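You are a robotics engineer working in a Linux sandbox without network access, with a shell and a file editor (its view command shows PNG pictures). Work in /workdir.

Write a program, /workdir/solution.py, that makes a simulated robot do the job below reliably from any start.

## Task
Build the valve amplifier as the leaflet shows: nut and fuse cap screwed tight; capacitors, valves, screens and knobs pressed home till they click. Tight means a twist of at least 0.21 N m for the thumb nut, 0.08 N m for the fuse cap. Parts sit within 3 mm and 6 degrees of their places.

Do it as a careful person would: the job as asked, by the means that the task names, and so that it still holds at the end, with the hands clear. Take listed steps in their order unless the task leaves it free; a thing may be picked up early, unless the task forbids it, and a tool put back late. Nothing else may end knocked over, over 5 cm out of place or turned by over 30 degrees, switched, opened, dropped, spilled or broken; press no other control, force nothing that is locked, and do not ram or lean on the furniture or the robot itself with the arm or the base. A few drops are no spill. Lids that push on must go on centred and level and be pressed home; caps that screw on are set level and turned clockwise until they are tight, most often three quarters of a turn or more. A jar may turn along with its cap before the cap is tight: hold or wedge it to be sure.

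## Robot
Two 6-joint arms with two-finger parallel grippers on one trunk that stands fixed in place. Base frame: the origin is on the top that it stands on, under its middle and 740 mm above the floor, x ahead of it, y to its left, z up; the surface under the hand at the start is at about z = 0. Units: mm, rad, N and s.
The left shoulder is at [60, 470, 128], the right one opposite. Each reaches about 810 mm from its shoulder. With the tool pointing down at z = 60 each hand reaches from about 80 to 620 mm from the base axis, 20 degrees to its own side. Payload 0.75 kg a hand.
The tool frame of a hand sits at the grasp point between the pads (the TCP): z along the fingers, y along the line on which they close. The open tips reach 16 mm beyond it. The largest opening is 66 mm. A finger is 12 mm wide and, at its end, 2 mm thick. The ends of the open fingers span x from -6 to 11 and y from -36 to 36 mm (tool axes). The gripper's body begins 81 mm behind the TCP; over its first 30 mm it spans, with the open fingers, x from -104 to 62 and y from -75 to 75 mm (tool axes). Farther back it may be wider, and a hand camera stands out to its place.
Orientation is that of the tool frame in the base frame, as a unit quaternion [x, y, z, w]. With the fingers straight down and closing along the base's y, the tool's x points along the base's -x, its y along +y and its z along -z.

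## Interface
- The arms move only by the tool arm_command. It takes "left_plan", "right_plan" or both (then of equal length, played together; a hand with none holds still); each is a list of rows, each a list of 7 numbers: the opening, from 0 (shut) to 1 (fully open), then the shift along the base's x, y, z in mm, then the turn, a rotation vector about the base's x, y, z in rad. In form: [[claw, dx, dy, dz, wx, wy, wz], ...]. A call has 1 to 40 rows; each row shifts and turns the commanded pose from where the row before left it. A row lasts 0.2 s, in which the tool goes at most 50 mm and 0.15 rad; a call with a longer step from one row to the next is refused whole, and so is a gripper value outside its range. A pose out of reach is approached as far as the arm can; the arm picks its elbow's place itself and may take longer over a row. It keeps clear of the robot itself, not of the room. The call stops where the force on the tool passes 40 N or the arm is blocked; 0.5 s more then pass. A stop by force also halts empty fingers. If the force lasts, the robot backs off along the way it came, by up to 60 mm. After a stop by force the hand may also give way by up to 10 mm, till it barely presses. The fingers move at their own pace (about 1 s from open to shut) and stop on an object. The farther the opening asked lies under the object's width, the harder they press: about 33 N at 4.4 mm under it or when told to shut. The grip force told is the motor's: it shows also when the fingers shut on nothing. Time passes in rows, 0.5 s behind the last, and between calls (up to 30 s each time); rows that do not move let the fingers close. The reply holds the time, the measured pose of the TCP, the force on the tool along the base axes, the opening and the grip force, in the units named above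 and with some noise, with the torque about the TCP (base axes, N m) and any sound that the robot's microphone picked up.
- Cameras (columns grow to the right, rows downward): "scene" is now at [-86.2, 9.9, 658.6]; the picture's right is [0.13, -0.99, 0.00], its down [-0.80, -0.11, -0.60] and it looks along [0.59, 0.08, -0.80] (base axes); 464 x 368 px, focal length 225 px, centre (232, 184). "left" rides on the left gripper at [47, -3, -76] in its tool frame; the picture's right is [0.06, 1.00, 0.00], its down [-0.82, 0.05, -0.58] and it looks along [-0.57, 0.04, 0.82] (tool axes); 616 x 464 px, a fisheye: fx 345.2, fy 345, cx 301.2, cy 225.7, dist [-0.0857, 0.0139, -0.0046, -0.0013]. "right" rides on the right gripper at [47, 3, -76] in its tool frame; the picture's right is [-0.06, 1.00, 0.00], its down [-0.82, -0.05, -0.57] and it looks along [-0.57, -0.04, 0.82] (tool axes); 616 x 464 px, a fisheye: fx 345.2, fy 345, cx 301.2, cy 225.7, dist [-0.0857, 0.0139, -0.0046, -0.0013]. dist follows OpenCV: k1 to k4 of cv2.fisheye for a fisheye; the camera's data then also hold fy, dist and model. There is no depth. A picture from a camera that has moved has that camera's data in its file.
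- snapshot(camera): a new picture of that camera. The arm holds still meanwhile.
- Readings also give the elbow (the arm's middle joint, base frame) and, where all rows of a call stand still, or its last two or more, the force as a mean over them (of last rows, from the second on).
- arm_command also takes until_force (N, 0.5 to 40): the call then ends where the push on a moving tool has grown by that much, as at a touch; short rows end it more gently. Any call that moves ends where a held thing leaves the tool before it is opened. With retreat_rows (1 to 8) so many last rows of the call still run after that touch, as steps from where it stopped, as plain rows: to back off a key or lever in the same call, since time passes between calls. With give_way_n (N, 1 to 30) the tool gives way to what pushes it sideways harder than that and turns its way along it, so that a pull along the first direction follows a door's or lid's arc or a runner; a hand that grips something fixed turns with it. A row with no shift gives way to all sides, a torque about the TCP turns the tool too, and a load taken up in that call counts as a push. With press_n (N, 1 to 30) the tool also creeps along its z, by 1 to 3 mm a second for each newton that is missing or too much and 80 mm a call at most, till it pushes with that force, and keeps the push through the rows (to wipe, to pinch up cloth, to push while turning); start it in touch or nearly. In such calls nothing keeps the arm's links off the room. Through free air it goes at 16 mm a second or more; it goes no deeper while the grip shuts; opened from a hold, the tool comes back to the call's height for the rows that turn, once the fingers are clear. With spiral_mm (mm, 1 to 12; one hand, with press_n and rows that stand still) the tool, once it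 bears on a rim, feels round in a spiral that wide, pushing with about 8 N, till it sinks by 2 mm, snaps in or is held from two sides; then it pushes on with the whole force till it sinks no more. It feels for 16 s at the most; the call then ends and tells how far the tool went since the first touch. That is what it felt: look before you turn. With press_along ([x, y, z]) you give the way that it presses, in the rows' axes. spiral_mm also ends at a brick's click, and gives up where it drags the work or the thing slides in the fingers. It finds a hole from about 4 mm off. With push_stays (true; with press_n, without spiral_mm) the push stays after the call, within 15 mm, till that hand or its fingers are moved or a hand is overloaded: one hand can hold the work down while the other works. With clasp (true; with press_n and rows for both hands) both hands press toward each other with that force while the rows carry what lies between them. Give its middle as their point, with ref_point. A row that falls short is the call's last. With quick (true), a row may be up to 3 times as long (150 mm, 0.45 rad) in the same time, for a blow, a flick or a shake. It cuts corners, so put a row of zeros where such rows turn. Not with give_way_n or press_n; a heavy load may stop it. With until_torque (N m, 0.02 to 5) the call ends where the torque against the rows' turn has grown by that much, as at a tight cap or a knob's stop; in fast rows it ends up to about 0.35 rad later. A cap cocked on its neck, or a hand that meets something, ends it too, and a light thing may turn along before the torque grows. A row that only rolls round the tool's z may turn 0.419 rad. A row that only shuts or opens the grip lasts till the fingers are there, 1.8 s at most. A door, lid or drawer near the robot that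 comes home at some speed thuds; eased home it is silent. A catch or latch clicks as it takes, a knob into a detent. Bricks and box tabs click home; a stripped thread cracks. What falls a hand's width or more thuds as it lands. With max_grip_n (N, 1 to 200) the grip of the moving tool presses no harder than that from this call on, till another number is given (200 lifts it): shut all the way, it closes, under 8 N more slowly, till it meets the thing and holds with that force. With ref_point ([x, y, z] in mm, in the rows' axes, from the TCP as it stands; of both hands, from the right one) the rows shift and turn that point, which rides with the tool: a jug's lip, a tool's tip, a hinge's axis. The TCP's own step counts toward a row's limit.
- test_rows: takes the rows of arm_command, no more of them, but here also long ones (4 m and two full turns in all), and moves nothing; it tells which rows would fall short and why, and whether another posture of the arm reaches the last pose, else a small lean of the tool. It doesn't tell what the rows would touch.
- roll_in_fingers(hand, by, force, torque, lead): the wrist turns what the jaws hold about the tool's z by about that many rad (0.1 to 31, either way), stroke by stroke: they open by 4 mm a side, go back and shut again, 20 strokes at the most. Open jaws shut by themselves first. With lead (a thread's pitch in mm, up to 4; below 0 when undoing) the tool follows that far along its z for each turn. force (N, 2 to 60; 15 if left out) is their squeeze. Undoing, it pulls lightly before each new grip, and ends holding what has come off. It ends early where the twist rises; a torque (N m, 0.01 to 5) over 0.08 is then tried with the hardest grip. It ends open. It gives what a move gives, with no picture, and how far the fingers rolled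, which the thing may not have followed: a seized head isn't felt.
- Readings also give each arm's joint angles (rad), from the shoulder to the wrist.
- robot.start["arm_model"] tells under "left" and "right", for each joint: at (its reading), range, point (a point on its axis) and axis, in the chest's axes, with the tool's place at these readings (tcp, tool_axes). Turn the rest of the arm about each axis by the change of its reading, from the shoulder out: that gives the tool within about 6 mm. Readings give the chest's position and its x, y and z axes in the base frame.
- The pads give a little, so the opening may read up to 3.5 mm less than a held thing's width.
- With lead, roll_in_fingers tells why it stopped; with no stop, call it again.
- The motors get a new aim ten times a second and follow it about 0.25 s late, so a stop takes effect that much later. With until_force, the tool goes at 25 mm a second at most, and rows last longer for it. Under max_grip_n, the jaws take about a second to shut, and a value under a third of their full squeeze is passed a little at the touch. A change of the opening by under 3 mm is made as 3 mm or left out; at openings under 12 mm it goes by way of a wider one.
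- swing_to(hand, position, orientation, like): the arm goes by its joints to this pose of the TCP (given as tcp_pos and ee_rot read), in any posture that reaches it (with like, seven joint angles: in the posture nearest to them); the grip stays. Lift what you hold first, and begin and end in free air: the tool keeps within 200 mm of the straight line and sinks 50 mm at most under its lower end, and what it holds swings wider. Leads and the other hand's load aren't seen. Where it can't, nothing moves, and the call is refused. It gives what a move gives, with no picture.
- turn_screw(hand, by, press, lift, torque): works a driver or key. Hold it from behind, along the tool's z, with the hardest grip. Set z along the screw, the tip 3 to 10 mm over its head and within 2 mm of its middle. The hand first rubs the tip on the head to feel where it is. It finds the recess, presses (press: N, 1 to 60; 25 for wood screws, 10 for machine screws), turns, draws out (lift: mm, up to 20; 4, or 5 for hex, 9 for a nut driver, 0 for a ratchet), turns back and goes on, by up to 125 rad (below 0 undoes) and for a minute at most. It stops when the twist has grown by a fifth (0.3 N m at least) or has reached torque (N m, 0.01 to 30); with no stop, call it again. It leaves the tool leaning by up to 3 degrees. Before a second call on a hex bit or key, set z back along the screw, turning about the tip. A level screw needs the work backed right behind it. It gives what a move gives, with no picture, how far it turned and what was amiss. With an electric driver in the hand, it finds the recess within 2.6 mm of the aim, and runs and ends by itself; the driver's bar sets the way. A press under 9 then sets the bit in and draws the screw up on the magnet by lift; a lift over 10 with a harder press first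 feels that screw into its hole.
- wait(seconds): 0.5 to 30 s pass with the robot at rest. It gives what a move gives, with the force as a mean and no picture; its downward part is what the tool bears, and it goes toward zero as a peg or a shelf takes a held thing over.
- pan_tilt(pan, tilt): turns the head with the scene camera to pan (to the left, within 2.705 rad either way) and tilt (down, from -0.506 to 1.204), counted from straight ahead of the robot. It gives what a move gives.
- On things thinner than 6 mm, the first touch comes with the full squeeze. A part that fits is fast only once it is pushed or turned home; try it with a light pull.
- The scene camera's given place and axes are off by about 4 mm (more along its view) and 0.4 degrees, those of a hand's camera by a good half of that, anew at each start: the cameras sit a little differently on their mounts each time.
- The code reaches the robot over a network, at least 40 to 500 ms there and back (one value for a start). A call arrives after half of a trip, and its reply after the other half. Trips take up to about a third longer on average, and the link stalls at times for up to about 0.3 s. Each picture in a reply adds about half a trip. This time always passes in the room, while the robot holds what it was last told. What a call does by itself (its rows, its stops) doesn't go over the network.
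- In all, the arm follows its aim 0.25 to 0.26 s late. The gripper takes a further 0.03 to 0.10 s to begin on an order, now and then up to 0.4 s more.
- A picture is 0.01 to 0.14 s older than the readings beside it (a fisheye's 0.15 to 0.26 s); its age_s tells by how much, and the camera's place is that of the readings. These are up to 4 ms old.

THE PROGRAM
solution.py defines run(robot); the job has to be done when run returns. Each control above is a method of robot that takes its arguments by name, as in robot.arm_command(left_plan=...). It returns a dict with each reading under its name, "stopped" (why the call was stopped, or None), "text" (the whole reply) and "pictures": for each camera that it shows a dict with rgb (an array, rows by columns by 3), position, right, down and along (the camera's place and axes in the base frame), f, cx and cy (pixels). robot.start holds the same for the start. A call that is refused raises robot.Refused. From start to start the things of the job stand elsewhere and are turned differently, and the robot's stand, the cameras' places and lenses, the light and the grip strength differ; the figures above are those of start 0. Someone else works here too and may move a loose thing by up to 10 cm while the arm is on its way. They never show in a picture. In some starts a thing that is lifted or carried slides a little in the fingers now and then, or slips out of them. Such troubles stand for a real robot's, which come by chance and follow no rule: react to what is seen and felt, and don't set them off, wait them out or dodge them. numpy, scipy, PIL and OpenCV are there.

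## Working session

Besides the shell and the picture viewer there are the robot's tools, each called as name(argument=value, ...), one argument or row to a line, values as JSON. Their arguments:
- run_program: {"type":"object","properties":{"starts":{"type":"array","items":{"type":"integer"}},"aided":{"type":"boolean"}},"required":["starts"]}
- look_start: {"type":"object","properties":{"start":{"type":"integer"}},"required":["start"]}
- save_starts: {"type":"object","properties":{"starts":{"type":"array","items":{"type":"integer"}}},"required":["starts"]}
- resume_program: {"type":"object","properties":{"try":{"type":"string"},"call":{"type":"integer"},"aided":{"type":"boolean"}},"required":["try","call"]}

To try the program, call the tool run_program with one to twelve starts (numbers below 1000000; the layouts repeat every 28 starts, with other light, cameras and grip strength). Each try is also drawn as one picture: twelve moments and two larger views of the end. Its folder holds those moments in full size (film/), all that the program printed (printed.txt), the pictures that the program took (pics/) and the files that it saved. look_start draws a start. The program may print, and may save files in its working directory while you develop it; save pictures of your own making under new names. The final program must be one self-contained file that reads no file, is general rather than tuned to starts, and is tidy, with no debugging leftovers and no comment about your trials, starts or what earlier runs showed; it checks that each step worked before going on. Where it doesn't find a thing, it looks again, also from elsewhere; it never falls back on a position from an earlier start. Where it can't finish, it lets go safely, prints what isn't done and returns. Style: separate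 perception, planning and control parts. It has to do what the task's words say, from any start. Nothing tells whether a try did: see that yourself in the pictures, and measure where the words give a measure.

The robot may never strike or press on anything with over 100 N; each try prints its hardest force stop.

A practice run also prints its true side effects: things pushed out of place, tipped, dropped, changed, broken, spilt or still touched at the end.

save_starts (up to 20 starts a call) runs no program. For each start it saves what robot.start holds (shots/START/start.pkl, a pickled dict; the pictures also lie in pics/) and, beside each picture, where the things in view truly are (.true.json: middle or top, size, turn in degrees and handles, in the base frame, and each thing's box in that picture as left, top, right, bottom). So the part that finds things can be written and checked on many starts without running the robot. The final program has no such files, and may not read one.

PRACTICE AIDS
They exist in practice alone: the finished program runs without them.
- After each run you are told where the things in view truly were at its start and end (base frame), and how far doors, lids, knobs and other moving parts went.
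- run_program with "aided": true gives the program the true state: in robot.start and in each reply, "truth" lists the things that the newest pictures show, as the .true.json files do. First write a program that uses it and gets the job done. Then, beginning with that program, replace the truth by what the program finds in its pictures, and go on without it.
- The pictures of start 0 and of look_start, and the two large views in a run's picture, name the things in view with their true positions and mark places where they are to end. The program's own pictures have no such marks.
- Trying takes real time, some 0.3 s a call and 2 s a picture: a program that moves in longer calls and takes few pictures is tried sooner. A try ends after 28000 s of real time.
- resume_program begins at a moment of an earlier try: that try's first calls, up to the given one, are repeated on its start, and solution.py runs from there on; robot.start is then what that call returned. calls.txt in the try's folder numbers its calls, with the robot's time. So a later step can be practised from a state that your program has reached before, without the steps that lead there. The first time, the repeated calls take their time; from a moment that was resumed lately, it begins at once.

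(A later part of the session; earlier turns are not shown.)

```bash
cd /workdir/dev; cat src/40_hand* src/50_scout*
```

```text
# =====================================================================================================
# Control: one hand
# =====================================================================================================

class Trouble(Exception):
    """A step has not worked out."""


class Hand:
    """Moves one arm in calibrated coordinates and keeps its latest readings."""

    ROW_SHIFT, ROW_TURN, ROW_ROLL = 45.0, 0.14, 0.4
    PLAY = np.radians([0.18, 0.55, 0.45, 0.18, 0.22, 0.18])
    STIFFNESS = np.array([43.0, 265.0, 227.0, 78.0, 37.0, 10.4]) * 1000    # N mm per rad

    def __init__(self, rig, side):
        self.rig, self.side = rig, side
        self.model = rig.calibration
        self.arm = self.model.arms[side]
        self.take_readings(rig.robot.start)
        self.aim, self.strain, self.sag = self.read_pose, np.zeros(6), np.zeros(6)
        self.claw, self.load = 1.0, NO_BALLS

    def take_readings(self, reply):
        side = self.side
        rough = np.array(reply[side + "_joint angles"], float)[[0, 1, 3, 4, 5, 6]]
        self.joints = self.arm.refine(rough, np.array(reply[side + "_tcp_pos"], float))
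        self.read_pose = self.arm.forward(self.joints)
        self.force = np.array(reply[side + "_ft_force"], float)
        self.twist = -np.array(reply[side + "_moment"], float) @ self.read_pose[:3, 2]
        self.gap = float(reply[side + "_finger_gap"])

    @property
    def tool(self):
        """The true pose of the tool."""
        return self.model.tool(self.side, self.joints)

    @property
    def posture(self):
        return self.model.true_joints(self.side, self.joints)

    @property
    def tips(self):
        return lowest_tip(self.tool)

    def as_read(self, tool):
        """What the readings would tell with the tool truly at this pose."""
        joints = self.arm.solve(tool)
        if np.isnan(joints).any():
            return tool @ inverse(self.tool) @ self.read_pose
        return self.arm.forward(self.model.read_joints(self.side, joints))

    def rows_through(self, poses, pace=1.0):
        """Rows of even length that lead from the first of these commanded poses through the others."""
        steps = np.array([step_between(a, b) for a, b in zip(poses, poses[1:])])
        lengths = np.maximum(np.linalg.norm(steps[:, :3], axis=1) / self.ROW_SHIFT,
                             np.linalg.norm(steps[:, 3:], axis=1) / self.ROW_TURN) / pace + 1e-9
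        ends = np.cumsum(lengths)
        rows, here = [], poses[0]
        for mark in np.linspace(0, ends[-1], math.ceil(ends[-1]) + 1)[1:]:
            i = min(np.searchsorted(ends, mark), len(steps) - 1)
            there = nudged(poses[i], steps[i] * (1 - (ends[i] - mark) / lengths[i]))
            rows.append(np.r_[self.claw, step_between(here, there)])
            here = there
        return rows

    def still(self, count):
        return [np.r_[self.claw, np.zeros(6)]] * count

    def send(self, rows, **options):
        """Plays the rows; the reply tells of the last call that they took."""
        while True:
            now, rows = rows[:40], rows[40:]
            reply = self.rig.call("arm_command", **{self.side + "_plan": [[float(v) for v in row] for row in now]}, **options)
            aims = [self.aim]
            for row in now:
                aims.append(nudged(aims[-1], row[1:]))
            for change in np.nan_to_num(np.diff(self.arm.solve(np.array(aims)), axis=0)):
                self.strain = np.clip(self.strain + change, -self.PLAY, self.PLAY)
            self.aim = aims[-1]
            if "row's line" in reply["text"]:
                way = unit(step_between(aims[0], aims[-1])[:3])
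                self.aim = shifted(self.aim, way * (step_between(self.aim, self.read_pose)[:3] @ way))
                return reply
            if reply["stopped"] or "out of reach" in reply["text"] or "press_n" in options:
                self.aim, self.strain = self.read_pose, np.zeros(6)
                return reply
            if not rows:
                return reply

    def move(self, *tools):
        return self.send(self.rows_through([self.aim] + [self.as_read(tool) for tool in tools]))

    def go(self, goal, speed=60.0, rest=2, push=0.0, **options):
        """Goes straight to a goal, first taking up the play of the joints that turn back.

        The joints are soft: with a push, in N straight down, the command leads by just what they give under it.
        """
        wanted = self.as_read(goal)
        joints = self.arm.solve(wanted)
        if np.isnan(joints + self.arm.solve(self.aim)).any():
            return self.send(self.rows_through([self.aim, wanted], speed / 5 / self.ROW_SHIFT) + self.still(rest), **options)
        _, points, axes = self.arm.chain(self.posture)
        give = np.cross(axes, goal[:3, 3] - points) @ (-UP * push) / self.STIFFNESS
        change = joints + give - self.joints
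        play = (np.sign(change) * self.PLAY - self.strain) * np.minimum(np.abs(change) / self.PLAY, 1)
        taut = self.arm.forward(self.arm.solve(self.aim) + play)
        end = self.arm.forward(joints + give + self.sag + self.strain + play)
        rows = self.rows_through([self.aim, taut]) + self.rows_through([taut, end], speed / 5 / self.ROW_SHIFT)
        return self.send(rows + self.still(rest), **options)

    def correct(self, goal, speed=60.0, rest=2, **options):
        """Goes to a goal from rest in free air, allowing for how far the arm now hangs off its command."""
        self.sag = np.nan_to_num(self.arm.solve(self.aim) - self.joints - self.strain)
        return self.go(goal, speed, rest, **options)

    def settle(self, goal, sideways, upwards, tries=4):
        """Corrects in free air until the tool is within so many mm of the goal."""
        for _ in range(tries):
            miss = step_between(self.tool, goal)
            if np.hypot(*miss[:2]) < sideways and abs(miss[2]) < upwards and np.linalg.norm(miss[3:]) < 0.02:
                break
            if self.correct(shifted(goal, -UP * miss[2] * (abs(miss[2]) < upwards)))["stopped"]:
                raise Trouble(f"the {self.side} hand has met something")
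        note('   settled', _, step_between(self.tool, goal)[:3], np.degrees(step_between(self.tool, goal)[3:]))

    def rise(self, height, rest=0, speed=90.0):
        """Goes straight up, as far as the arm reaches."""
        heights = [h for h in np.arange(height, 10, -5) if self.arm.ease(shifted(self.tool, UP * h)) > -0.1]
        return self.go(shifted(self.tool, UP * max(heights, default=10)), speed, rest)

    def touch_down(self, depth, force=7.0):
        """Lowers the tool slowly by at most so many mm; tells whether it met something."""
        rows = self.rows_through([self.aim, shifted(self.aim, -UP * depth)], 3 / self.ROW_SHIFT)
        return bool(self.send(rows, until_force=force)["stopped"])

    def feel(self, force, width):
        """Feels round in a spiral for the hole that the held part is to go into."""
        down = self.read_pose[:3, :3] @ self.tool[:3, :3].T @ -UP
        return self.send(self.still(5), press_n=force, press_along=[float(v) for v in down], spiral_mm=width)

    def roll_rows(self, angle, step=ROW_ROLL):
        """Rows that turn the tool about its own axis, clockwise as seen from behind."""
        count = math.ceil(abs(angle) / step + 1e-9)
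        return [np.r_[self.claw, 0, 0, 0, self.aim[:3, 2] * angle / count]] * count

    def roll_to(self, spin):
        """The roll that takes the last joint to this angle."""
        return self.arm.sign * (self.posture[5] - spin)

    def open_to(self, gap):
        self.claw = min(gap / MAX_GAP, 1.0)
        self.send(self.still(2))

    def shut(self, force=200):
        self.claw = 0.0
        self.send(self.still(3), max_grip_n=force)

    def travel(self, goal, *then, rest=0):
        """Goes to a posture on a clear path, then straight through further tool poses."""
        path = transit(self.rig.room, self.arm, self.posture, goal, hand_balls(max(self.gap, self.claw * MAX_GAP), self.load))
        poses = [self.arm.forward(self.model.read_joints(self.side, q)) for q in path]
        return self.send(self.rows_through([self.aim] + poses + [self.as_read(tool) for tool in then]) + self.still(rest))

    def come_over(self, tool, height, rest):
        """Travels to a tool pose by way of one above it."""
        heights = [h for h in np.linspace(height, 0, 5) if self.arm.ease(shifted(tool, UP * h)) > -0.1]
        return self.travel(self.arm.solve(shifted(tool, UP * max(heights, default=0))), tool, rest=rest)

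    @property
    def parking(self):
        return pose(hand_turn(math.pi), self.arm.shoulder + [220, 0, 130])

    def park(self):
        if np.linalg.norm(self.tool[:3, 3] - self.parking[:3, 3]) > 40:
            self.travel(self.arm.solve(self.parking))

    def picture(self, reply):
        picture = Picture(reply["pictures"][self.side], np.eye(4))
        picture.taken = self.side, self.joints, self.gap
        self.rig.place(picture)
        return picture

    def look(self):
        return self.picture(self.rig.call("snapshot", camera=self.side))


class Rig:
    """The robot: its calibration, its hands and its head."""

    def __init__(self, robot):
        self.robot = robot
        self.calibration = Calibration()
        self.room = None
        self.hands = {side: Hand(self, side) for side in SIDES}

    def call(self, control, **arguments):
        reply = getattr(self.robot, control)(**arguments)
        for side, hand in self.hands.items():
            if side + "_tcp_pos" in reply:
                hand.take_readings(reply)
        return reply

    def use(self, side):
        """That hand, with the other one out of its way."""
        for other, hand in self.hands.items():
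            if other != side:
                hand.park()
        return self.hands[side]

    def place(self, picture):
        """Gives a hand camera's picture its pose by the present calibration."""
        side, joints, gap = picture.taken
        tool = self.calibration.tool(side, joints)
        picture.place = tool @ self.calibration.mount(side)
        picture.block_fingers(tool, gap)

    def overview(self):
        data = self.call("snapshot", camera="scene")["pictures"]["scene"]
        u, _, v = np.linalg.svd(np.column_stack([data["right"], data["down"], data["along"]]))
        return Picture(data, pose(u @ v, data["position"]))


# =====================================================================================================
# Control: looking around
# =====================================================================================================

class Scout:
    """Takes the cameras around: calibrates the arms, maps the table and keeps track of the parts."""

    def __init__(self, rig):
        self.rig, self.model = rig, rig.calibration
        self.room, self.spots, self.views = None, None, {}

    def find_furniture(self):
        picture = self.rig.overview()
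        chassis = find_chassis(picture)
        if chassis is None:
            raise Trouble("the chassis is not in view")
        self.model.new_chassis_place(chassis)
        self.room = self.rig.room = Room(self.model, find_leaflet(picture, chassis))

    def view(self, hand, index):
        hand.claw = 1.0
        hand.travel(self.views[hand.side].postures[index], rest=3)
        return hand.look()

    def sight_chassis(self, picture, rough):
        """Adds what the picture tells of the chassis to the calibration."""
        side, joints, _ = picture.taken
        camera = inverse(self.model.chassis) @ picture.place
        if rough:
            camera = search_chassis(picture, camera)
        camera, information, share = track_chassis(picture, camera, picture.blocked, [], (8, 5, 3, 2), np.array([10] * 3 + [0.1] * 3))
        if share > 0.6:
            self.model.add(side, joints, camera, information)
        return share > 0.6

    def survey(self):
        for hand in self.rig.hands.values():
            hand.move(hand.parking)
        self.find_furniture()
        spots = self.room.cells[::4, ::4].reshape(-1, 3) + UP * 10
        spots = self.spots = spots[self.room.in_work_area(spots) & (np.abs(spots[:, 0] - 350) < 320) & (self.room.from_furniture(spots) > 12)]
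        unseen, pictures = np.ones(len(spots), bool), []
        for side, hand in self.rig.hands.items():
            template = hand.picture(self.rig.robot.start)
            views = self.views[side] = ViewPlanner(self.room, side, template)
            cover, first, sighted = views.coverage(spots), len(pictures), 0
            while sighted < 6:
                index = views.for_calibration(hand.posture)
                if index is None or len(pictures) - first > 14:
                    raise Trouble(f"the {side} hand's camera does not make out the chassis")
                pictures.append(self.view(hand, index))
                sighted += self.sight_chassis(pictures[-1], sighted < 3)
                unseen &= ~cover[index] | (sighted < 3)
            own = (spots[:, 1] > self.model.chassis[1, 3] - 40) | (side == "right")
            for _ in range(10):
                gains = cover[:, unseen & own].sum(1)
                index = views.choose(gains * (gains >= 6), hand.posture, 35)
                if index is None:
                    break
                pictures.append(self.view(hand, index))
                self.sight_chassis(pictures[-1], False)
                unseen &= ~cover[index]
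            hand.park()
            seat = camera_seat(pictures[first:], self.model.mounts[side])
            if seat is not None:
                self.model.mounts[side] = seat
            for _ in range(3):
                self.model.refit()
        for picture in pictures:
            self.rig.place(picture)
        self.book(take_stock(pictures, self.room, KIT), pictures)

    def book(self, parts, pictures):
        self.room.parts += parts
        for picture in pictures:
            self.room.bare |= bare_cells(picture, self.room.cells)
        self.room.update_clutter()

    def sweep(self, near, radius):
        """New pictures of the table around a place."""
        spots = self.spots[np.linalg.norm(self.spots - near, axis=1) < radius]
        unseen, pictures = np.ones(len(spots), bool), []
        for side in sorted(SIDES, key=lambda side: np.linalg.norm(self.model.arms[side].shoulder - near)):
            views = self.views[side]
            views.refresh()
            cover = views.coverage(spots)
            for _ in range(10):
                gains = cover[:, unseen].sum(1)
                index = views.choose(gains * (gains >= 6), self.rig.hands[side].posture, 35)
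                if index is None:
                    break
                pictures.append(self.view(self.rig.use(side), index))
                unseen &= ~cover[index]
        return pictures

    def search(self, kind, near):
        """Looks for a part that is not where it was: around that place first, then all over the table."""
        for radius in (150, 2000):
            pictures = self.sweep(near, radius)
            found = take_stock(pictures, self.room, {kind: 1}, self.room.parts, any_state=kind is not FUSE_STAND)
            note('search', kind.name, radius, [(f.middle, f.state, round(f.fit, 2)) for f in found])
            self.book(found, pictures)
            if found:
                return

    def inspect(self, hand, part):
        """Fits a part anew in a picture from where the hand stands, and books it so."""
        picture = hand.look()
        seen = refit(picture, part, 8, 2000)
        if part.state == LYING:
            seen.way_round += part.way_round
            seen = seen if seen.way_round >= 0 else seen.reversed()
        elif part.kind.usually == LYING:
            seen = max(seen, refit(picture, part.reversed(), 8, 2000), key=lambda fit: fit.fit)
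        note('look', part.kind.name, seen.state, 'fit', float(seen.fit), 'view', seen.view, 'way', float(part.way_round), float(seen.way_round), 'moved', seen.middle - part.middle, 'turn', math.degrees(math.acos(np.clip(seen.axis @ part.axis, -1, 1))))
        self.room.parts.remove(part)
        if seen.fit < 0.17:
            raise Trouble(f"the {part.kind.name} is not where it was")
        self.room.parts.append(seen)
        return seen

    def look_at_end(self, side, tube):
        """Looks along a lying capacitor or screen, to tell which way round it lies."""
        views, hand = self.views[side], self.rig.use(side)
        views.refresh()
        rays = views.cameras[:, :3, 3] - tube.middle
        gains = np.maximum(np.abs(unit(rays) @ tube.axis) - 0.4, 0) / np.linalg.norm(rays, axis=1) * views.sight(tube.core, 330).all(1)
        index = views.choose(gains ** 2, hand.posture, 35)
        if index is None:
            return tube
        hand.claw = 1.0
        hand.travel(views.postures[index], rest=3)
        return self.inspect(hand, tube)

    def chassis_seen(self, picture, held):
        """The chassis frame as a hand's camera sees it from close by, past the part in the fingers."""
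        side, joints, _ = picture.taken
        guess = inverse(self.model.chassis) @ picture.place
        blocked = picture.behind([row for part in (*self.room.parts, *self.room.seated, held) for row in part.cylinders()])
        hidden = ["BOLT"] * bool(self.room.filled)
        for rough in (False, True):
            camera, information, share = track_chassis(picture, slide_chassis(picture, guess) if rough else guess, blocked, hidden,
                                                       (8, 5, 3, 2), np.array([2.0] * 3 + [0.008] * 3))
            note('track', float(share), 'shift', (picture.place @ inverse(camera) @ inverse(self.model.chassis) @ np.r_[held.foot, 1])[:3] - held.foot)
            if share > 0.6:
                self.model.new_chassis_place(picture.place @ inverse(camera))
                self.model.add(side, joints, camera, information)
                self.rig.place(picture)
                return picture.place @ inverse(camera)
        raise Trouble("the chassis is not where it was")
```

```bash
cd /workdir/dev; cat src/60_handling* src/70_build* dbg.py build.py mock.py; ps aux | grep t14 | head
```

```text
# =====================================================================================================
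# Control: handling one part
# =====================================================================================================

class Carry:
    """One hand's work on one part: it takes the part, then sets it down or fits it."""

    def __init__(self, scout, move):
        self.scout, self.room, self.move = scout, scout.room, move
        self.hand = scout.rig.use(move.side)
        self.kind = move.grip.kind
        self.held = None

    @property
    def part(self):
        frame = self.hand.tool @ self.held
        return Part(self.kind, frame[:3, 3], frame[:3, 2], way_round=1.0)

    def check_grip(self):
        note('gap', self.hand.gap, 'of', self.move.grip.width)
        if not -4.5 < self.hand.gap - self.move.grip.width < 2.5:
            raise Trouble(f"the {self.kind.name} is not in the fingers")

    def approach(self, part):
        """Goes to look at the part; returns it as seen, with the tool pose for the grip or None if that has to be planned anew."""
        hand, stance = self.hand, self.move.take.tool
        lookout = shifted(stance, 25 * UP - 45 * stance[:3, 2] + 20 * stance[:3, 0] * (self.move.grip.slant in UPRIGHT_SLANTS))
        hand.claw = self.move.take.opening / MAX_GAP
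        hand.come_over(lookout if hand.arm.ease(lookout) > -0.1 else shifted(stance, 50 * UP), 12, 3)
        seen = self.scout.inspect(hand, part)
        if seen.axis @ part.axis < 0.95 or np.linalg.norm(seen.middle - part.middle) > 10:
            return seen, None
        return seen, aligned(stance, inverse(stance) @ payload(part).frame, payload(seen).foot, seen.axis)

    def take(self, part, stance):
        hand = self.hand
        hand.settle(shifted(stance, UP * (part.top + 9 - lowest_tip(stance))), 1.8, 4)
        met = hand.correct(shifted(stance, UP * 6), until_force=20)["stopped"] or hand.correct(stance, 30)["stopped"]
        note('at', met, step_between(hand.tool, stance)[:3], hand.force)
        miss = step_between(hand.tool, stance)
        if not met and (np.hypot(*miss[:2]) > 1.8 or miss[2] < -1.5):
            hand.correct(stance, 30)
            note('at', met, step_between(hand.tool, stance)[:3], hand.force)
        hand.shut(20 if self.kind is FUSE else 200)
        self.room.parts.remove(part)
        held = inverse(hand.tool) @ payload(part).frame
        self.held = nudged(held, np.r_[0, -held[1, 3], 0, turn_between(held[:3, 2], unit(held[:3, 2] * [1, 0, 1]))])
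        note('in hand', held[:3, 3], held[:3, 2] * 57.3, held=self.held, kind=self.kind.name)
        self.check_grip()
        hand.load = self.move.grip.load
        if part.kind is FUSE_STAND:
            self.room.parts.append(Part(EMPTY_STAND, part.foot, UP))
            hand.rise(22, speed=20)
        hand.rise(45)
        self.check_grip()

    def let_go(self, opening):
        top = self.part.top
        self.hand.open_to(opening)
        self.hand.load, self.held = NO_BALLS, None
        self.hand.rise(top + 28 - self.hand.tips)

    def set_down(self):
        """Leaves the part at its stop on the table."""
        hand, stop = self.hand, self.move.stop
        goal = aligned(self.move.leave.tool, self.held, stop.foot, stop.axis)
        hand.come_over(shifted(goal, UP * 25), 20, 2)
        self.check_grip()
        hand.settle(shifted(goal, UP * 14), 4, 4)
        note('picture', hand.look() and 'put')
        met = hand.touch_down(36)
        note('touch', met, 'z off', hand.tool[2, 3] - goal[2, 3], hand.force)
        self.check_grip()
        left = Part(self.kind, np.r_[self.part.foot[:2], stop.foot[2]], stop.axis, way_round=1.0)
        self.let_go(self.move.leave.opening)
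        self.room.parts.append(left)

    def fit(self, seat):
        """Puts the part into its seat and makes it fast there."""
        hand, model = self.hand, self.room.calibration
        chassis = model.chassis

        def goal(height, aside=(0, 0)):
            frame = seat.frame(chassis, height)
            return aligned(self.move.leave.tool, self.held, frame[:3, 3] + [*aside, 0], frame[:3, 2])

        def offset():
            return carry(inverse(seat.frame(chassis, 0)), self.part.foot)

        def tilt():
            return 57.3 * (self.part.axis @ chassis[:3, :3])[:2]

        hand.come_over(goal(seat.clear + 34), 10, 2)
        hand.correct(goal(seat.clear + 16), rest=3)
        self.check_grip()
        chassis = self.scout.chassis_seen(hand.look(), self.part)
        if seat.clear > seat.entry:
            hand.settle(goal(seat.clear + 6), 1.2, 3)
            hand.correct(goal(seat.entry + 9), 40, until_force=20)
            note('over', offset(), hand.force)
        sunk = seat.entry - 2.5
        for attempt, aside in enumerate(((0, 0), (0, 0), (0.9, 0.5), (-0.9, 0.5), (0, -1.0))):
            hand.settle(goal(seat.entry + 4, aside), 0.7, 2, 5)
            before = offset()
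            hand.correct(goal(seat.entry - 7, aside), 12)
            note('peck', attempt, before, '->', offset() - UP * seat.entry, tilt(), hand.force, hand.gap)
            if offset()[2] < sunk:
                break
            hand.go(goal(seat.entry + 8))
        else:
            hand.settle(goal(seat.entry + 4), 0.7, 2, 5)
            hand.feel(9, 4)
            note('spiral', offset() - UP * seat.entry, tilt(), hand.force, hand.gap)
        if seat.way != SCREW:
            reply = hand.go(goal(seat.home - 2), 25)
            note('down', offset() - UP * seat.home, tilt(), hand.force, hand.gap)
        if seat.way == PRESS:
            for force in (8, 14, 20, 26, 32):
                if "click" in reply["text"]:
                    break
                reply = hand.go(goal(seat.home), 25, 3, force)
                note('push', force, offset() - UP * seat.home, tilt(), hand.force, hand.gap)
                if reply["stopped"]:
                    break
            hand.go(goal(offset()[2]))
        if seat.way == SCREW:
            hand.go(goal(offset()[2]), push=3)
            self.screw(seat, chassis)
        self.let_go(self.move.leave.opening)
        hand.send(hand.still(2))
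        note('picture', hand.look() and 'after')
        self.room.filled.append(seat)

    def screw(self, seat, chassis):
        hand = self.hand
        back, forth = free_roll(self.room, hand.arm, hand.tool)
        grip = 200 if self.kind is NUT else VARIANT('cap grip', (16, 200, 200))
        low = VARIANT('low', (0.06, 0.1))
        turned, height = 0.0, self.part.foot[2]

        def offset():
            return carry(inverse(seat.frame(chassis, 0)), self.part.foot)

        note('roll range', float(back), float(forth), 'twist', float(hand.twist))
        for index in range(16):
            for _ in range(4):
                before = hand.posture[5]
                if hand.roll_to(forth) < 0.3:
                    break
                reply = hand.send(hand.roll_rows(hand.roll_to(forth) - 0.25, 0.3), until_torque=low)
                turned += abs(hand.posture[5] - before)
                note('rolled', float(turned), 'twist', float(hand.twist), hand.force, offset(), hand.gap)
                self.check_grip()
                if not reply["stopped"]:
                    break
                reached = 0
                for torque in (0.1, 0.15, 0.2, 0.25, 0.3, 0.4):
                    if hand.roll_to(forth) < 0.05:
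                        break
                    before = hand.posture[5]
                    reply = hand.send(hand.roll_rows(0.24, 0.02), until_torque=torque)
                    turned += abs(hand.posture[5] - before)
                    note('slow', torque, 'by %.3f' % abs(hand.posture[5] - before), 'twist', float(hand.twist), hand.force, offset(), hand.gap)
                    if not reply["stopped"]:
                        break
                    reached = torque
                if reached > seat.torque:
                    note('TIGHT', reached, float(turned))
                    return
                if np.hypot(*offset()[:2]) > 3:
                    break
            if np.hypot(*offset()[:2]) > 8:
                raise Trouble("the hand has wandered")
            hand.claw = (self.move.grip.width + 12) / MAX_GAP
            hand.send(hand.still(1) + hand.roll_rows(hand.roll_to(back)) + hand.still(2))
            frame = seat.frame(chassis, max(height - turned / (2 * math.pi), seat.home))
            hand.settle(aligned(hand.tool, inverse(self.move.grip.tool), frame[:3, 3], frame[:3, 2]), 1.2, 2.5)
            note('picture', hand.look() and 'stroke')
            hand.shut(grip)
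            self.held = inverse(hand.tool) @ frame
            note('regrip', hand.gap, float(hand.twist), self.held[:3, 3])
            self.check_grip()
        note('NOT TIGHT')


# =====================================================================================================
# The job
# =====================================================================================================

class Builder:
    """Works through the leaflet's steps."""

    def __init__(self, robot):
        self.rig = Rig(robot)
        self.scout = Scout(self.rig)

    def fit(self, seat):
        room, kind = self.rig.room, FUSE_STAND if seat.kind is FUSE else seat.kind
        near, shunned, troubles, spare = seat.frame(room.calibration.chassis, 0)[:3, 3], [], 0, None
        needed = sum(step.kind is seat.kind for step in STEPS[STEPS.index(seat):])
        for _ in range(14):
            carrying = None
            try:
                if sum(part.kind is kind for part in room.parts) < needed:
                    self.scout.search(kind, near)
                loose = [part for part in room.parts if part.kind is kind]
                if not loose:
                    note('NONE TO BE SEEN')
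                    break
                part = min(loose, key=lambda part: np.linalg.norm(part.middle - near))
                near = part.middle
                move = MovePlanner(room, part, seat).plan(shunned)
                if move is None:
                    raise Trouble(f"no hand gets at the {seat.kind.name}")
                note('plan', move.side, move.grip.slant, float(move.cost), part.middle, part.axis, '->', move.stop and (move.stop.middle, move.stop.state))
                carrying = Carry(self.scout, move)
                part, stance = carrying.approach(part)
                if part.state == LYING and part.way_round < 0.35 and part.kind in TUBES and spare is None:
                    spare = self.scout.look_at_end(move.side, part)
                    continue
                if stance is None:
                    continue
                carrying.take(part, stance)
                if move.stop is None:
                    return carrying.fit(seat)
                carrying.set_down()
                near = move.stop.middle
            except Trouble as trouble:
                note('TROUBLE', trouble)
                troubles += 1
                if carrying and carrying.held is not None:
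                    note('picture', carrying.hand.look() and 'trouble')
                    carrying.let_go(move.take.opening)
                if troubles > 2:
                    break
        note('GIVEN UP', seat.name)

    def build(self):
        self.scout.survey()
        note('stock', len(self.rig.room.parts))
        for seat in STEPS:
            note('=====', seat.name)
            self.fit(seat)
        for hand in self.rig.hands.values():
            hand.park()


def run(robot):
    Builder(robot).build()
import pickle, time, traceback, random, resource
LOG=[];_call=Rig.call;_look=Hand.look;_build=Builder.build;STATE={};RIG=[]
QUIET=('_tcp_pos','_ee_rot','_ft_force','_moment','_finger_gap','_grasp_force','_joint angles','_elbow','chest ','head pan','joints allow','mean force','stops so far')
def VARIANT(name,options):
    v=random.SystemRandom().choice(options);note('variant',name,v);return v
def save():
    rig=RIG[0];room=rig.room
    pickle.dump(dict(log=LOG,cal=rig.calibration.__dict__|{'arms':None},leaflet=room.leaflet if room else None,bare=room.bare if room else None),open('log.pkl','wb'))
def note(*a,**k):
    STATE.update(k)
    if a[0]=='=====': STATE['step']=a[1];save()
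    if a[0]=='picture':
        if a[1]: LOG[-1]['tag']=a[1]+' '+STATE.get('step','')
        return
    if a[0] in('look','track'): LOG[-1]['tag']=a[0]+' '+STATE.get('step','')
    t=[e['o']['t'] for e in LOG[-5:] if 't' in e['o']]
    open('notes.txt','a').write('[%d %.0fs] '%(len(LOG),t[-1] if t else 0)+' '.join(str(x) if not isinstance(x,float) else '%.2f'%x for x in a).replace('array','')+'\n')
    if a[0] in('GIVEN UP','CRASH'): print(*a)
def call(self,control,**a):
    r=_call(self,control,**a)
    if r.get('t',0)>1750: raise RuntimeError('too long')
    a={k:np.array(v,np.float32) if 'plan' in k else v for k,v in a.items()}
    extra=' | '.join(l for l in r['text'].split('\n') if l.strip() and not any(k in l for k in QUIET) and not l.startswith('t:') and not l.startswith('truth'))
    LOG.append(dict(kind=control,args=a,o={k:v for k,v in r.items() if k not in('pictures','text','truth') and 'chest' not in k and 'elbow' not in k},tool={h:x.tool for h,x in self.hands.items()},text=extra if control!='snapshot' else '',tag='',chassis=self.calibration.chassis if self.calibration.chassis_places else None,state=dict(STATE)))
    if control!='snapshot' and (extra or r['stopped']): note('   ',(extra or r['stopped'])[:150])
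    if control=='snapshot':
        LOG[-1]['data']={k:v for k,v in r['pictures'][a['camera']].items() if k!='rgb'}
        if 'truth' in r: LOG[-1]['truth']=[(t['name'],t['centre'],t.get('tilt'),t.get('foot_top_z')) for t in r['truth']]
        if self.room: LOG[-1].update(parts=[(p.kind.name,p.foot,p.axis) for p in self.room.parts],filled=[s.name for s in self.room.filled])
    return r
def look(self):
    p=_look(self);LOG[-1].update(place=p.place,side=self.side,gap=self.gap,joints=self.joints,mount=self.model.mount(self.side));return p
def build(self):
    RIG.append(self.rig)
    try: _build(self)
    except Exception: print(traceback.format_exc());note('CRASH')
    note('END','cpu',time.process_time(),'MB',resource.getrusage(resource.RUSAGE_SELF).ru_maxrss//1024);save()
Rig.call=call;Hand.look=look;Builder.build=build
np.set_printoptions(precision=1,suppress=True,linewidth=170)
import sys,glob,re
def source(upto=99):
    return ''.join(open(f).read() for f in sorted(glob.glob('/workdir/dev/src/*.py')) if int(f.split('/')[-1][:2])<=upto)
if __name__=='__main__':
    s=source()
    if '--final' in sys.argv: s=re.sub(r'(?m)^ *note\(.*\n','',s)
    else:
        for extra in sys.argv[1:]: s+='\n\n'+open('/workdir/dev/'+extra).read()
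    compile(s,'solution.py','exec');open('/workdir/solution.py','w').write(s)
"""Dry run of solution.py on a kinematic mock, to catch Python errors."""
import sys,os,pickle,random
src=open('/workdir/solution.py').read();exec(compile(src,'solution.py','exec'))
sys.path.insert(0,'/workdir/dev');from tools import load
run_name=sys.argv[1];D=load(run_name);os.makedirs('/tmp/mock',exist_ok=True);os.chdir('/tmp/mock');open('notes.txt','w')
class Robot:
    class Refused(Exception): pass
    def __init__(s):
        s.start=pickle.load(open('/workdir/shots/%d/start.pkl'%(int(run_name.split('start')[1])%28),'rb'));s.t=0;s.arms={h:Kinematics(h) for h in SIDES}
        s.q={h:np.array(s.start[h+'_joint angles'])[[0,1,3,4,5,6]] for h in SIDES};s.aim={h:s.arms[h].forward(s.q[h]) for h in SIDES};s.gap={h:66. for h in SIDES};s.width=20;s.turned=0
    def reply(s,stopped=None,text=''):
        r=dict(t=s.t,stopped=stopped,text=text,pictures=s.start['pictures'])
        for h in SIDES: r.update({h+'_joint angles':np.insert(s.q[h],2,0).round(3),h+'_tcp_pos':s.arms[h].forward(s.q[h])[:3,3],h+'_ft_force':[0,0,0],h+'_moment':[0,0,0],h+'_finger_gap':s.gap[h]})
        return r
    def snapshot(s,camera): s.t+=.4;return s.reply()
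    def pan_tilt(s,pan,tilt): return s.reply()
    def wait(s,seconds): return s.reply()
    def arm_command(s,left_plan=None,right_plan=None,**o):
        text='';s.t+=.8
        for h,pl in (('left',left_plan),('right',right_plan)):
            if pl is None: continue
            assert 1<=len(pl)<=40
            for i,r in enumerate(pl):
                r=np.array(r);assert np.isfinite(r).all() and 0<=r[0]<=1 and np.linalg.norm(r[1:4])<=50
                w=np.linalg.norm(r[4:]);assert w<=.15 or (w<=.419 and not r[1:4].any() and np.linalg.norm(np.cross(unit(r[4:]),s.aim[h][:3,2]))<.01),r
                s.aim[h]=nudged(s.aim[h],r[1:]);s.t+=.2;q=s.arms[h].solve(s.aim[h])
                if np.isnan(q).any() or (q<Kinematics.LOW).any() or (q>Kinematics.HIGH).any(): print('out of reach',h,q);text='out of reach';continue
                s.q[h]=np.clip(s.q[h],q-Hand.PLAY,q+Hand.PLAY);s.gap[h]=r[0]*66 if r[0] else s.width-1
                if o.get('until_force',99)<10 and i==4: return s.reply('force',"on the row's line")
                if 'until_torque' in o:
                    s.turned+=w
                    if s.turned>30: s.aim[h]=s.arms[h].forward(s.q[h]);return s.reply('torque','')
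            if text or 'press_n' in o: s.aim[h]=s.arms[h].forward(s.q[h])
        return s.reply(None,text+(' click' if random.random()<.5 else ''))
robot=Robot();KINDS={k.name:k for k in KIT}
def survey(self):
    self.model.__dict__.update({k:v for k,v in D['cal'].items() if k!='arms'});room=self.room=self.rig.room=Room(self.model,D['leaflet'])
    for hand in self.rig.hands.values(): hand.move(hand.parking)
    room.parts=[Part(KINDS[n],f,a,fit,1,1) for n,f,a,fit,w in pickle.load(open(f'/workdir/dev/stock_{run_name}.pkl','rb'))]
    for e in D['log']:
        if 'joints' in e:
            P=Picture(e['data'],np.eye(4));P.taken=e['side'],e['joints'],e['gap'];self.rig.place(P);room.bare|=bare_cells(P,room.cells)
    room.update_clutter();spots=room.cells[::4,::4].reshape(-1,3)+UP*10;self.spots=spots[room.in_work_area(spots)]
    for side,hand in self.rig.hands.items(): self.views[side]=ViewPlanner(room,side,hand.picture(robot.start))
Scout.survey=survey
def refit(picture,part,doubt,rays=500):
    if part.state!=UPSIDE_DOWN: robot.width=HOLDS[payload(part).kind][0];robot.turned=0
    return Part(part.kind,part.foot,part.axis,.8 if part.state!=UPSIDE_DOWN else 0,1,1)
def track_chassis(picture,camera,*a): return camera,np.eye(6)*100,1.0
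if os.path.exists('/workdir/dev/mock_more.py'): exec(open('/workdir/dev/mock_more.py').read())
run(robot);print('t',robot.t)
agent     7230  0.0  0.0   4320  2696 ?        S    09:53   0:00 grep t14
```

```bash
cd /workdir/dev; cat src/22_chassis* src/24_table* src/27_edges*
```

```text
# =====================================================================================================
# Perception: the chassis, which is also the target that the arms are calibrated on
# =====================================================================================================

class ChassisMarks:
    """The chassis's outline, pad, rings and dial dots as short edge pieces, in the chassis frame."""

    BORDER, RING_EDGE, THIN_RING, DOT = range(4)

    def __init__(self):
        rows = []
        hx, hy = DECK_HALF[0] - 0.6, DECK_HALF[1] - 0.6
        for s in (-1, 1):
            rows += [([x, s * hy, DECK], [0, s, 0], self.BORDER, "edge") for x in np.arange(-156, 157, 6.0)]
            rows += [([s * hx, y, DECK], [s, 0, 0], self.BORDER, "edge") for y in np.arange(-96, 97, 6.0)]
        for n in (heading(a) for a in np.arange(24) * math.pi / 12):
            rows.append((np.r_[BOLT, DECK] + PAD_RADIUS * n, -n, self.BORDER, "BOLT"))
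            for name, (x, y, inner, outer) in VALVE_RINGS.items():
                rows.append((np.array([x, y, RIM_TOP]) + inner * n, n, self.RING_EDGE, name))
                rows.append((np.array([x, y, RIM_TOP]) + outer * n, -n, self.RING_EDGE, name))
            for name, (x, y, radius) in CLIP_RINGS.items():
                rows.append((np.array([x, y, RIM_TOP]) + radius * n, n, self.THIN_RING, name))
        for x, y in DIALS.values():
            for angle in np.radians(np.linspace(-45, 225, 11)):
                place = np.array([x, y, DECK]) + DIAL_RADIUS * heading(angle)
                rows += [(place, n, self.DOT, "dial") for n in ([1, 0, 0], [0, 1, 0])]
        self.points, self.normals = (np.array([row[i] for row in rows], float) for i in (0, 1))
        self.kinds, self.owners = (np.array([row[i] for row in rows]) for i in (2, 3))


MARKS = ChassisMarks()


def chassis_likeness(picture, blur):
    """A function that scores many camera poses (chassis frame) by how well the chassis would fit the picture."""
    free = 1 - picture.blocked.astype(np.float32)
    blue = cv2.GaussianBlur(np.clip(blueness(picture) * 5, -1, 1) * free, (0, 0), blur)
    light = np.log(picture.smooth.mean(-1))
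    size = 2 * int(5 * blur) + 3
    spots = np.clip(light - cv2.medianBlur(np.uint8(light * 40), size) / 40, 0, 0.6).astype(np.float32)
    spots *= free * (cv2.blur(blue, (size, size)) > 0.2)
    spots = cv2.GaussianBlur(spots, (0, 0), blur) - cv2.GaussianBlur(spots, (0, 0), 4 * blur)
    edge, rings = np.flatnonzero(MARKS.owners == "edge")[::3], np.flatnonzero(np.isin(MARKS.kinds, (1, 2)))[::5]
    points = np.r_[MARKS.points[edge] - 5 * MARKS.normals[edge], MARKS.points[edge] + 5 * MARKS.normals[edge],
                   MARKS.points[rings]]

    def score(rots, eyes):
        pixels = picture.pixels((points[None] - eyes[:, None]) @ rots)
        sides = sample(blue, pixels[:, :2 * len(edge)])
        return (sides[:, :len(edge)].sum(1) - sides[:, len(edge):].sum(1)
                + 10 * sample(spots, pixels[:, 2 * len(edge):]).sum(1))
    return score


def find_chassis(picture):
    """The chassis frame from a picture of the whole table, or None."""
    likeness = chassis_likeness(picture, 1.0)

    def score(guesses):
        back = Rotation.from_rotvec(-guesses[:, 2:] * UP).as_matrix()
        eyes = picture.eye - np.c_[guesses[:, :2], np.zeros(len(guesses))]
        return likeness(back @ picture.place[:3, :3], np.einsum("nij,nj->ni", back, eyes))

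    grid = np.stack(np.meshgrid(np.arange(60, 620, 4.0), np.arange(-450, 550, 4.0), [DECK], indexing="ij"), -1)[:, :, 0]
    blue = (sample(blueness(picture), picture.project(grid), -1) > 0.12).astype(np.float32)
    middle = grid[np.unravel_index(cv2.GaussianBlur(blue, (0, 0), 20).argmax(), blue.shape)][:2]
    random = np.random.default_rng(0)
    guesses = np.c_[middle + random.normal(size=(6000, 2)) * 22, random.uniform(0, math.pi, 6000)]
    first, _ = climb(score, guesses, np.array([8, 8, 0.06]))
    results = [climb(score, (first + [0, 0, half])[None], np.array([3, 3, 0.02])) for half in (0, math.pi)]
    (x, y, yaw), value = max(results, key=lambda result: result[1])
    return pose(rotation(UP * yaw), [x, y, 0]) if value > 45 else None


def search_chassis(picture, camera):
    """The camera's pose in the chassis frame from a guess that may be many degrees off."""
    likeness = chassis_likeness(picture, 3.0)

    def score(guesses):
        return likeness(Rotation.from_rotvec(guesses[:, :3]).as_matrix() @ camera[:3, :3],
                        camera[:3, 3] + guesses[:, 3:] * camera[:3, 2])

    spread = np.array([0.08, 0.08, 0.08, 8.0])
    best, _ = climb(score, np.random.default_rng(0).normal(size=(3000, 4)) * spread, 0.4 * spread)
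    return nudged(camera, np.r_[best[3] * camera[:3, 2], best[:3]])


def slide_chassis(picture, camera):
    """The camera's pose in the chassis frame, if the chassis may have slid on the table since the guess was made."""
    likeness = chassis_likeness(picture, 3.0)

    def moved(guesses):
        rots = Rotation.from_rotvec(guesses[:, 2:] * UP).as_matrix()
        return rots @ camera[:3, :3], camera[:3, 3] + guesses * [1, 1, 0]

    spread = np.array([16.0, 16.0, 0.09])
    best, _ = climb(lambda guesses: likeness(*moved(guesses)), np.random.default_rng(0).normal(size=(4000, 3)) * spread, 0.25 * spread)
    return pose(*(value[0] for value in moved(best[None])))


def track_chassis(picture, camera, blocked, hidden, reaches, spread):
    """Refines the camera's pose in the chassis frame on the chassis's edges.

    Returns the pose, its information matrix and the share of the marks in view that fit it.
    """
    keep = ~np.isin(MARKS.owners, list(hidden))
    points, normals, kinds = MARKS.points[keep], MARKS.normals[keep], MARKS.kinds[keep]
    blue, light = blueness(picture), picture.smooth.mean(-1)
    step, information, fitting, expected = np.zeros(6), np.zeros((6, 6)), 0, 0
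    for reach in reaches:
        place = nudged(camera, step)
        pixels = picture.project(points, place)
        towards = picture.project(points + 0.1 * normals, place) - pixels
        scan = Scan(pixels, picture.project(points + 0.1 * np.cross(normals, UP), place) - pixels, towards, reach, blocked)
        facing = (unit(place[:3, 3] - points) * normals).sum(1)
        usable = scan.free.all(1) & (np.linalg.norm(towards, axis=1) > 0.05) & ((kinds != MARKS.RING_EDGE) | (facing > -0.03))
        if usable.sum() < 25:
            return camera, information, 0.0
        level = np.median(sample(light, pixels[usable]))
        response = np.select([kinds[:, None] == MARKS.BORDER, kinds[:, None] == MARKS.RING_EDGE],
                             [-3 * scan.rise(blue, 0.5), scan.rise(light, 0.5) / level], scan.ridge(light) / level)
        found, good = scan.peaks(response, 0.1)
        good &= usable

        def misses(x):
            return ((picture.project(points[good], nudged(camera, x)) - found[good]) * scan.across[good]).sum(1)

        if good.sum() < 20:
            return camera, information, 0.0
        step, information = robust_fit(misses, step, spread, max(0.5, reach / 4), 3)
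        fitting, expected = (np.abs(misses(step)) < 0.8).sum(), usable.sum()
    return nudged(camera, step), information, fitting / expected


class Calibration:
    """The arms' joint errors and the chassis's place, fitted to every sighting of the chassis so far."""

    PER_ARM = 22
    SPREAD = np.array([0.06] * 6 + [0.006] * 4 + [0.008] * 6 + [1.0] * 3 + [0.003] * 3)
    USUAL = np.array([1.0, 0.3, 1.3, 0.0, 1.5, 0.0])
    UNMODELLED = np.array([0.5] * 3 + [0.0022] * 3)

    def __init__(self):
        self.arms = {side: Kinematics(side) for side in SIDES}
        self.mounts = {side: pose(rotation(np.radians(turn)), place) for side, (turn, place) in CAMERA_MOUNTS.items()}
        self.errors = {side: np.zeros(self.PER_ARM) for side in SIDES}
        self.chassis_guesses, self.chassis_places, self.sightings = [], [], []
        self.covariance = None

    @property
    def chassis(self):
        return self.chassis_frame(self.chassis_places[-1])

    @staticmethod
    def chassis_frame(place):
        return pose(rotation(UP * place[2]), [place[0], place[1], 0])

    def new_chassis_place(self, frame):
        place = np.array([frame[0, 3], frame[1, 3], math.atan2(frame[1, 0], frame[0, 0])])
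        self.chassis_guesses.append(place)
        self.chassis_places.append(place.copy())

    def error_terms(self, side, q):
        """How each fitted number turns the joints at this posture: zero offsets, sag, scale."""
        torques = self.arms[side].weight_torques(*self.arms[side].chain(q))
        return np.c_[np.eye(6), np.diag(torques)[:, 1:5], np.diag(q - self.USUAL)]

    def true_joints(self, side, read):
        return read + self.error_terms(side, read) @ self.errors[side][:16]

    def read_joints(self, side, true):
        read = true
        for _ in range(2):
            read = read + true - self.true_joints(side, read)
        return read

    def mount(self, side):
        return nudged(self.mounts[side], self.errors[side][16:] * [0, 0, 0, 1, 1, 1])

    def tool(self, side, read):
        return self.arms[side].forward(self.true_joints(side, read))

    def add(self, side, read, camera, information):
        """Takes in one sighting: the camera's pose in the chassis frame at these joint readings."""
        noise = np.linalg.inv(0.25 * information + 1e-6 * np.eye(6)) + np.diag(self.UNMODELLED ** 2)
        self.sightings.append((side, read, self.error_terms(side, read), camera, np.linalg.inv(noise),
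                               len(self.chassis_places) - 1))
        for _ in range(3 if len(self.sightings) < 12 else 1):
            self.refit()

    def camera_slopes(self, side, read, terms):
        """The camera's fitted pose, and how it shifts and turns with each of that arm's numbers."""
        tool, points, axes = self.arms[side].chain(read + terms @ self.errors[side][:16])
        camera = tool @ nudged(self.mounts[side], self.errors[side][16:])
        joints = np.r_[np.cross(axes, camera[:3, 3] - points).T, axes.T] @ terms
        return camera, np.c_[joints, np.kron(np.eye(2), tool[:3, :3])]

    def worth(self, side, read):
        """How much a sighting at this posture would tell."""
        slopes = self.camera_slopes(side, read, self.error_terms(side, read))[1] / self.UNMODELLED[:, None]
        own = slice(self.PER_ARM * SIDES.index(side), self.PER_ARM * (SIDES.index(side) + 1))
        return np.linalg.slogdet(np.eye(6) + slopes @ self.covariance[own, own] @ slopes.T / 2)[1]

    def refit(self):
        n = self.PER_ARM
        spread = np.r_[self.SPREAD, self.SPREAD, np.tile([8.0, 8.0, 0.03], len(self.chassis_places))]
        normal = np.diag(spread ** -2.0)
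        pull = -normal @ np.r_[self.errors["left"], self.errors["right"],
                               (np.array(self.chassis_places) - self.chassis_guesses).ravel()]
        for side, read, terms, seen, weight, epoch in self.sightings:
            slopes, first, column = np.zeros((6, len(spread))), n * SIDES.index(side), 2 * n + 3 * epoch
            camera, slopes[:, first:first + n] = self.camera_slopes(side, read, terms)
            chassis = self.chassis_frame(self.chassis_places[epoch])
            slopes[0, column] = slopes[1, column + 1] = -1
            slopes[:, column + 2] = -np.r_[np.cross(UP, camera[:3, 3] - chassis[:3, 3]), UP]
            slopes = np.kron(np.eye(2), chassis[:3, :3].T) @ slopes
            miss = step_between(inverse(chassis) @ camera, seen)
            trust = 1.0 if len(self.sightings) < 8 else 1 / (1 + miss @ weight @ miss / 40)
            normal += trust * slopes.T @ weight @ slopes
            pull += trust * slopes.T @ weight @ miss
        self.covariance = np.linalg.inv(normal)
        change = self.covariance @ pull
        for i, side in enumerate(SIDES):
            self.errors[side] += change[n * i:n * i + n]
        for i, place in enumerate(self.chassis_places):
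            place += change[2 * n + 3 * i:2 * n + 3 * i + 3]


# =====================================================================================================
# Perception: the leaflet and the bare table
# =====================================================================================================

def find_leaflet(picture, chassis):
    """The frame of the leaflet's lower edge (x towards its back), which stands behind the chassis."""
    width, height = LEAFLET_SIZE
    across, up = np.linspace(-width / 2, width / 2, 30), np.linspace(0, height, 20)
    border = np.array([(y, h, 0, s) for y in across for h, s in ((0, -1), (height, 1))]
                      + [(s * width / 2, h, s, 0) for h in up for s in (-1, 1)])
    flat = np.r_[border[:, :2] - 5 * border[:, 2:], border[:, :2] + 7 * border[:, 2:]]
    points = np.c_[flat[:, 1] * math.sin(LEAFLET_LEAN), flat[:, 0], flat[:, 1] * math.cos(LEAFLET_LEAN)]
    white = np.log(cv2.dilate(picture.smooth.min(-1), np.ones((2, 2))))

    def score(guesses):
        turned = points @ Rotation.from_rotvec(-guesses[:, 2:] * UP).as_matrix()
        sides = sample(white, picture.project(turned + np.c_[guesses[:, :2], np.zeros(len(guesses))][:, None]))
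        return np.clip(sides[:, :len(border)] - sides[:, len(border):], -0.3, 0.3).sum(1)

    middle = np.array([530.0, chassis[1, 3], 0.0])
    guesses = middle + np.random.default_rng(0).uniform(-1, 1, (8000, 3)) * [130, 220, 0.2]
    (x, y, yaw), _ = climb(score, guesses, np.array([8, 12, 0.03]))
    return pose(rotation(UP * yaw), [x, y, 0])


# =====================================================================================================
# Perception: a part's exact pose, from its edges in a close picture
# =====================================================================================================

@lru_cache(maxsize=2)
def edge_field(picture, blur):
    """At each pixel, the doubled angle of the edge there as a vector that is the longer the sharper the edge is."""
    image = cv2.GaussianBlur(np.log(picture.rgb + np.float32(12)), (0, 0), blur)
    dx, dy = (cv2.Sobel(image, -1, *order, scale=blur / 8) for order in ((1, 0), (0, 1)))
    doubled = np.dstack([(dy * dy - dx * dx).sum(-1), -2 * (dx * dy).sum(-1)])
    return doubled / (np.linalg.norm(doubled, axis=-1, keepdims=True) + 0.001) ** 0.75


def outline(kind, eye):
    """Points on the edges that an eye sees of a part, and the edges' directions, all in the part's frame."""
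    points, along = [], []
    for height, radius in kind.rims:
        angles = np.linspace(0, 2 * math.pi, 16 + int(2 * radius), endpoint=False)
        ring = np.c_[np.cos(angles), np.sin(angles), 0 * angles]
        points.append(radius * ring + UP * height)
        along.append(np.cross(UP, ring))
    for low, high, radius in kind.walls:
        heights = np.arange(low + 1, high, 2.5)[:, None]
        for side in (-1, 1) * int(np.hypot(*eye[:2]) > 1.5 * radius):
            points.append(radius * heading(math.atan2(eye[1], eye[0]) + side * math.acos(radius / np.hypot(*eye[:2]))) + UP * heights)
            along.append(UP + 0 * heights)
    if kind.upright:
        centre = UP * (kind.height - kind.radius)
        sight, share = unit(eye - centre), kind.radius / np.linalg.norm(eye - centre)
        ring = np.array([heading(angle) for angle in np.arange(48) * math.pi / 24]) @ [*square_to(sight), sight]
        dome = kind.radius * (share * sight + math.sqrt(1 - share ** 2) * ring)
        points.append(centre + dome[dome[:, 2] > 0])
        along.append(np.cross(sight, ring)[dome[:, 2] > 0])
    points, along = np.concatenate(points), np.concatenate(along)
    rays = points + unit(eye - points) * np.arange(1, 60, 1.0)[:, None, None]
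    radii, heights = np.hypot(rays[..., 0], rays[..., 1]), rays[..., 2]
    hidden = np.any([(radii < radius - 0.3) & (low + 0.2 < heights) & (heights < high - 0.2) for low, high, radius in kind.walls], (0, 1))
    return points[~hidden], along[~hidden]


def fit_edges(picture, kind, frame, motions, pivot, blocked):
    """Moves a part's frame till its edges lie on those of the picture; returns it with how sharp they are there.

    The rows of motions are the usual shifts and turns about the pivot; much larger ones need clear evidence.
    """
    def moved(guesses):
        steps = guesses @ motions
        turns = Rotation.from_rotvec(steps[:, 3:]).as_matrix()
        return turns @ frame[:3, :3], pivot + steps[:, :3] + turns @ (frame[:3, 3] - pivot)

    reach = np.abs(motions[:, :3]).sum(1) + np.abs(motions[:, 3:]).sum(1) * kind.height / 2
    pixel = np.linalg.norm(pivot - picture.eye) / picture.focal[0]
    best, random = np.zeros(len(motions)), np.random.default_rng(0)
    for blur, spread in ((2.0, np.linspace(0, 5, 2000)[:, None]), (1.0, np.ones((200, 1)) * np.minimum(2 * pixel / reach, 1))):
        here = pose(*(value[0] for value in moved(best[None])))
        points, along = outline(kind, carry(inverse(here), picture.eye))
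        pixels = picture.project(carry(here, points))
        free = sample(blocked, pixels, 1) == 0
        if free.sum() < 12:
            return frame, 0.0
        x, y = unit(picture.project(carry(here, points + 0.1 * along)) - pixels)[free].T
        doubled, points, edges = np.c_[x * x - y * y, 2 * x * y], points[free], edge_field(picture, blur)

        def responses(guesses):
            rots, feet = moved(guesses)
            return (sample(edges, picture.project(points @ np.swapaxes(rots, 1, 2) + feet[:, None])) * doubled).sum(-1)

        best, _ = climb(lambda guesses: responses(guesses).mean(1) - 0.035 * np.log1p((guesses ** 2).sum(1) / 3),
                        best + random.normal(size=(len(spread), len(best))) * spread, np.minimum(blur * pixel / reach, 1.5), 4, 150)
    return pose(*(value[0] for value in moved(best[None]))), float(np.clip(responses(best[None]) / 0.25, -1, 1).mean())
```

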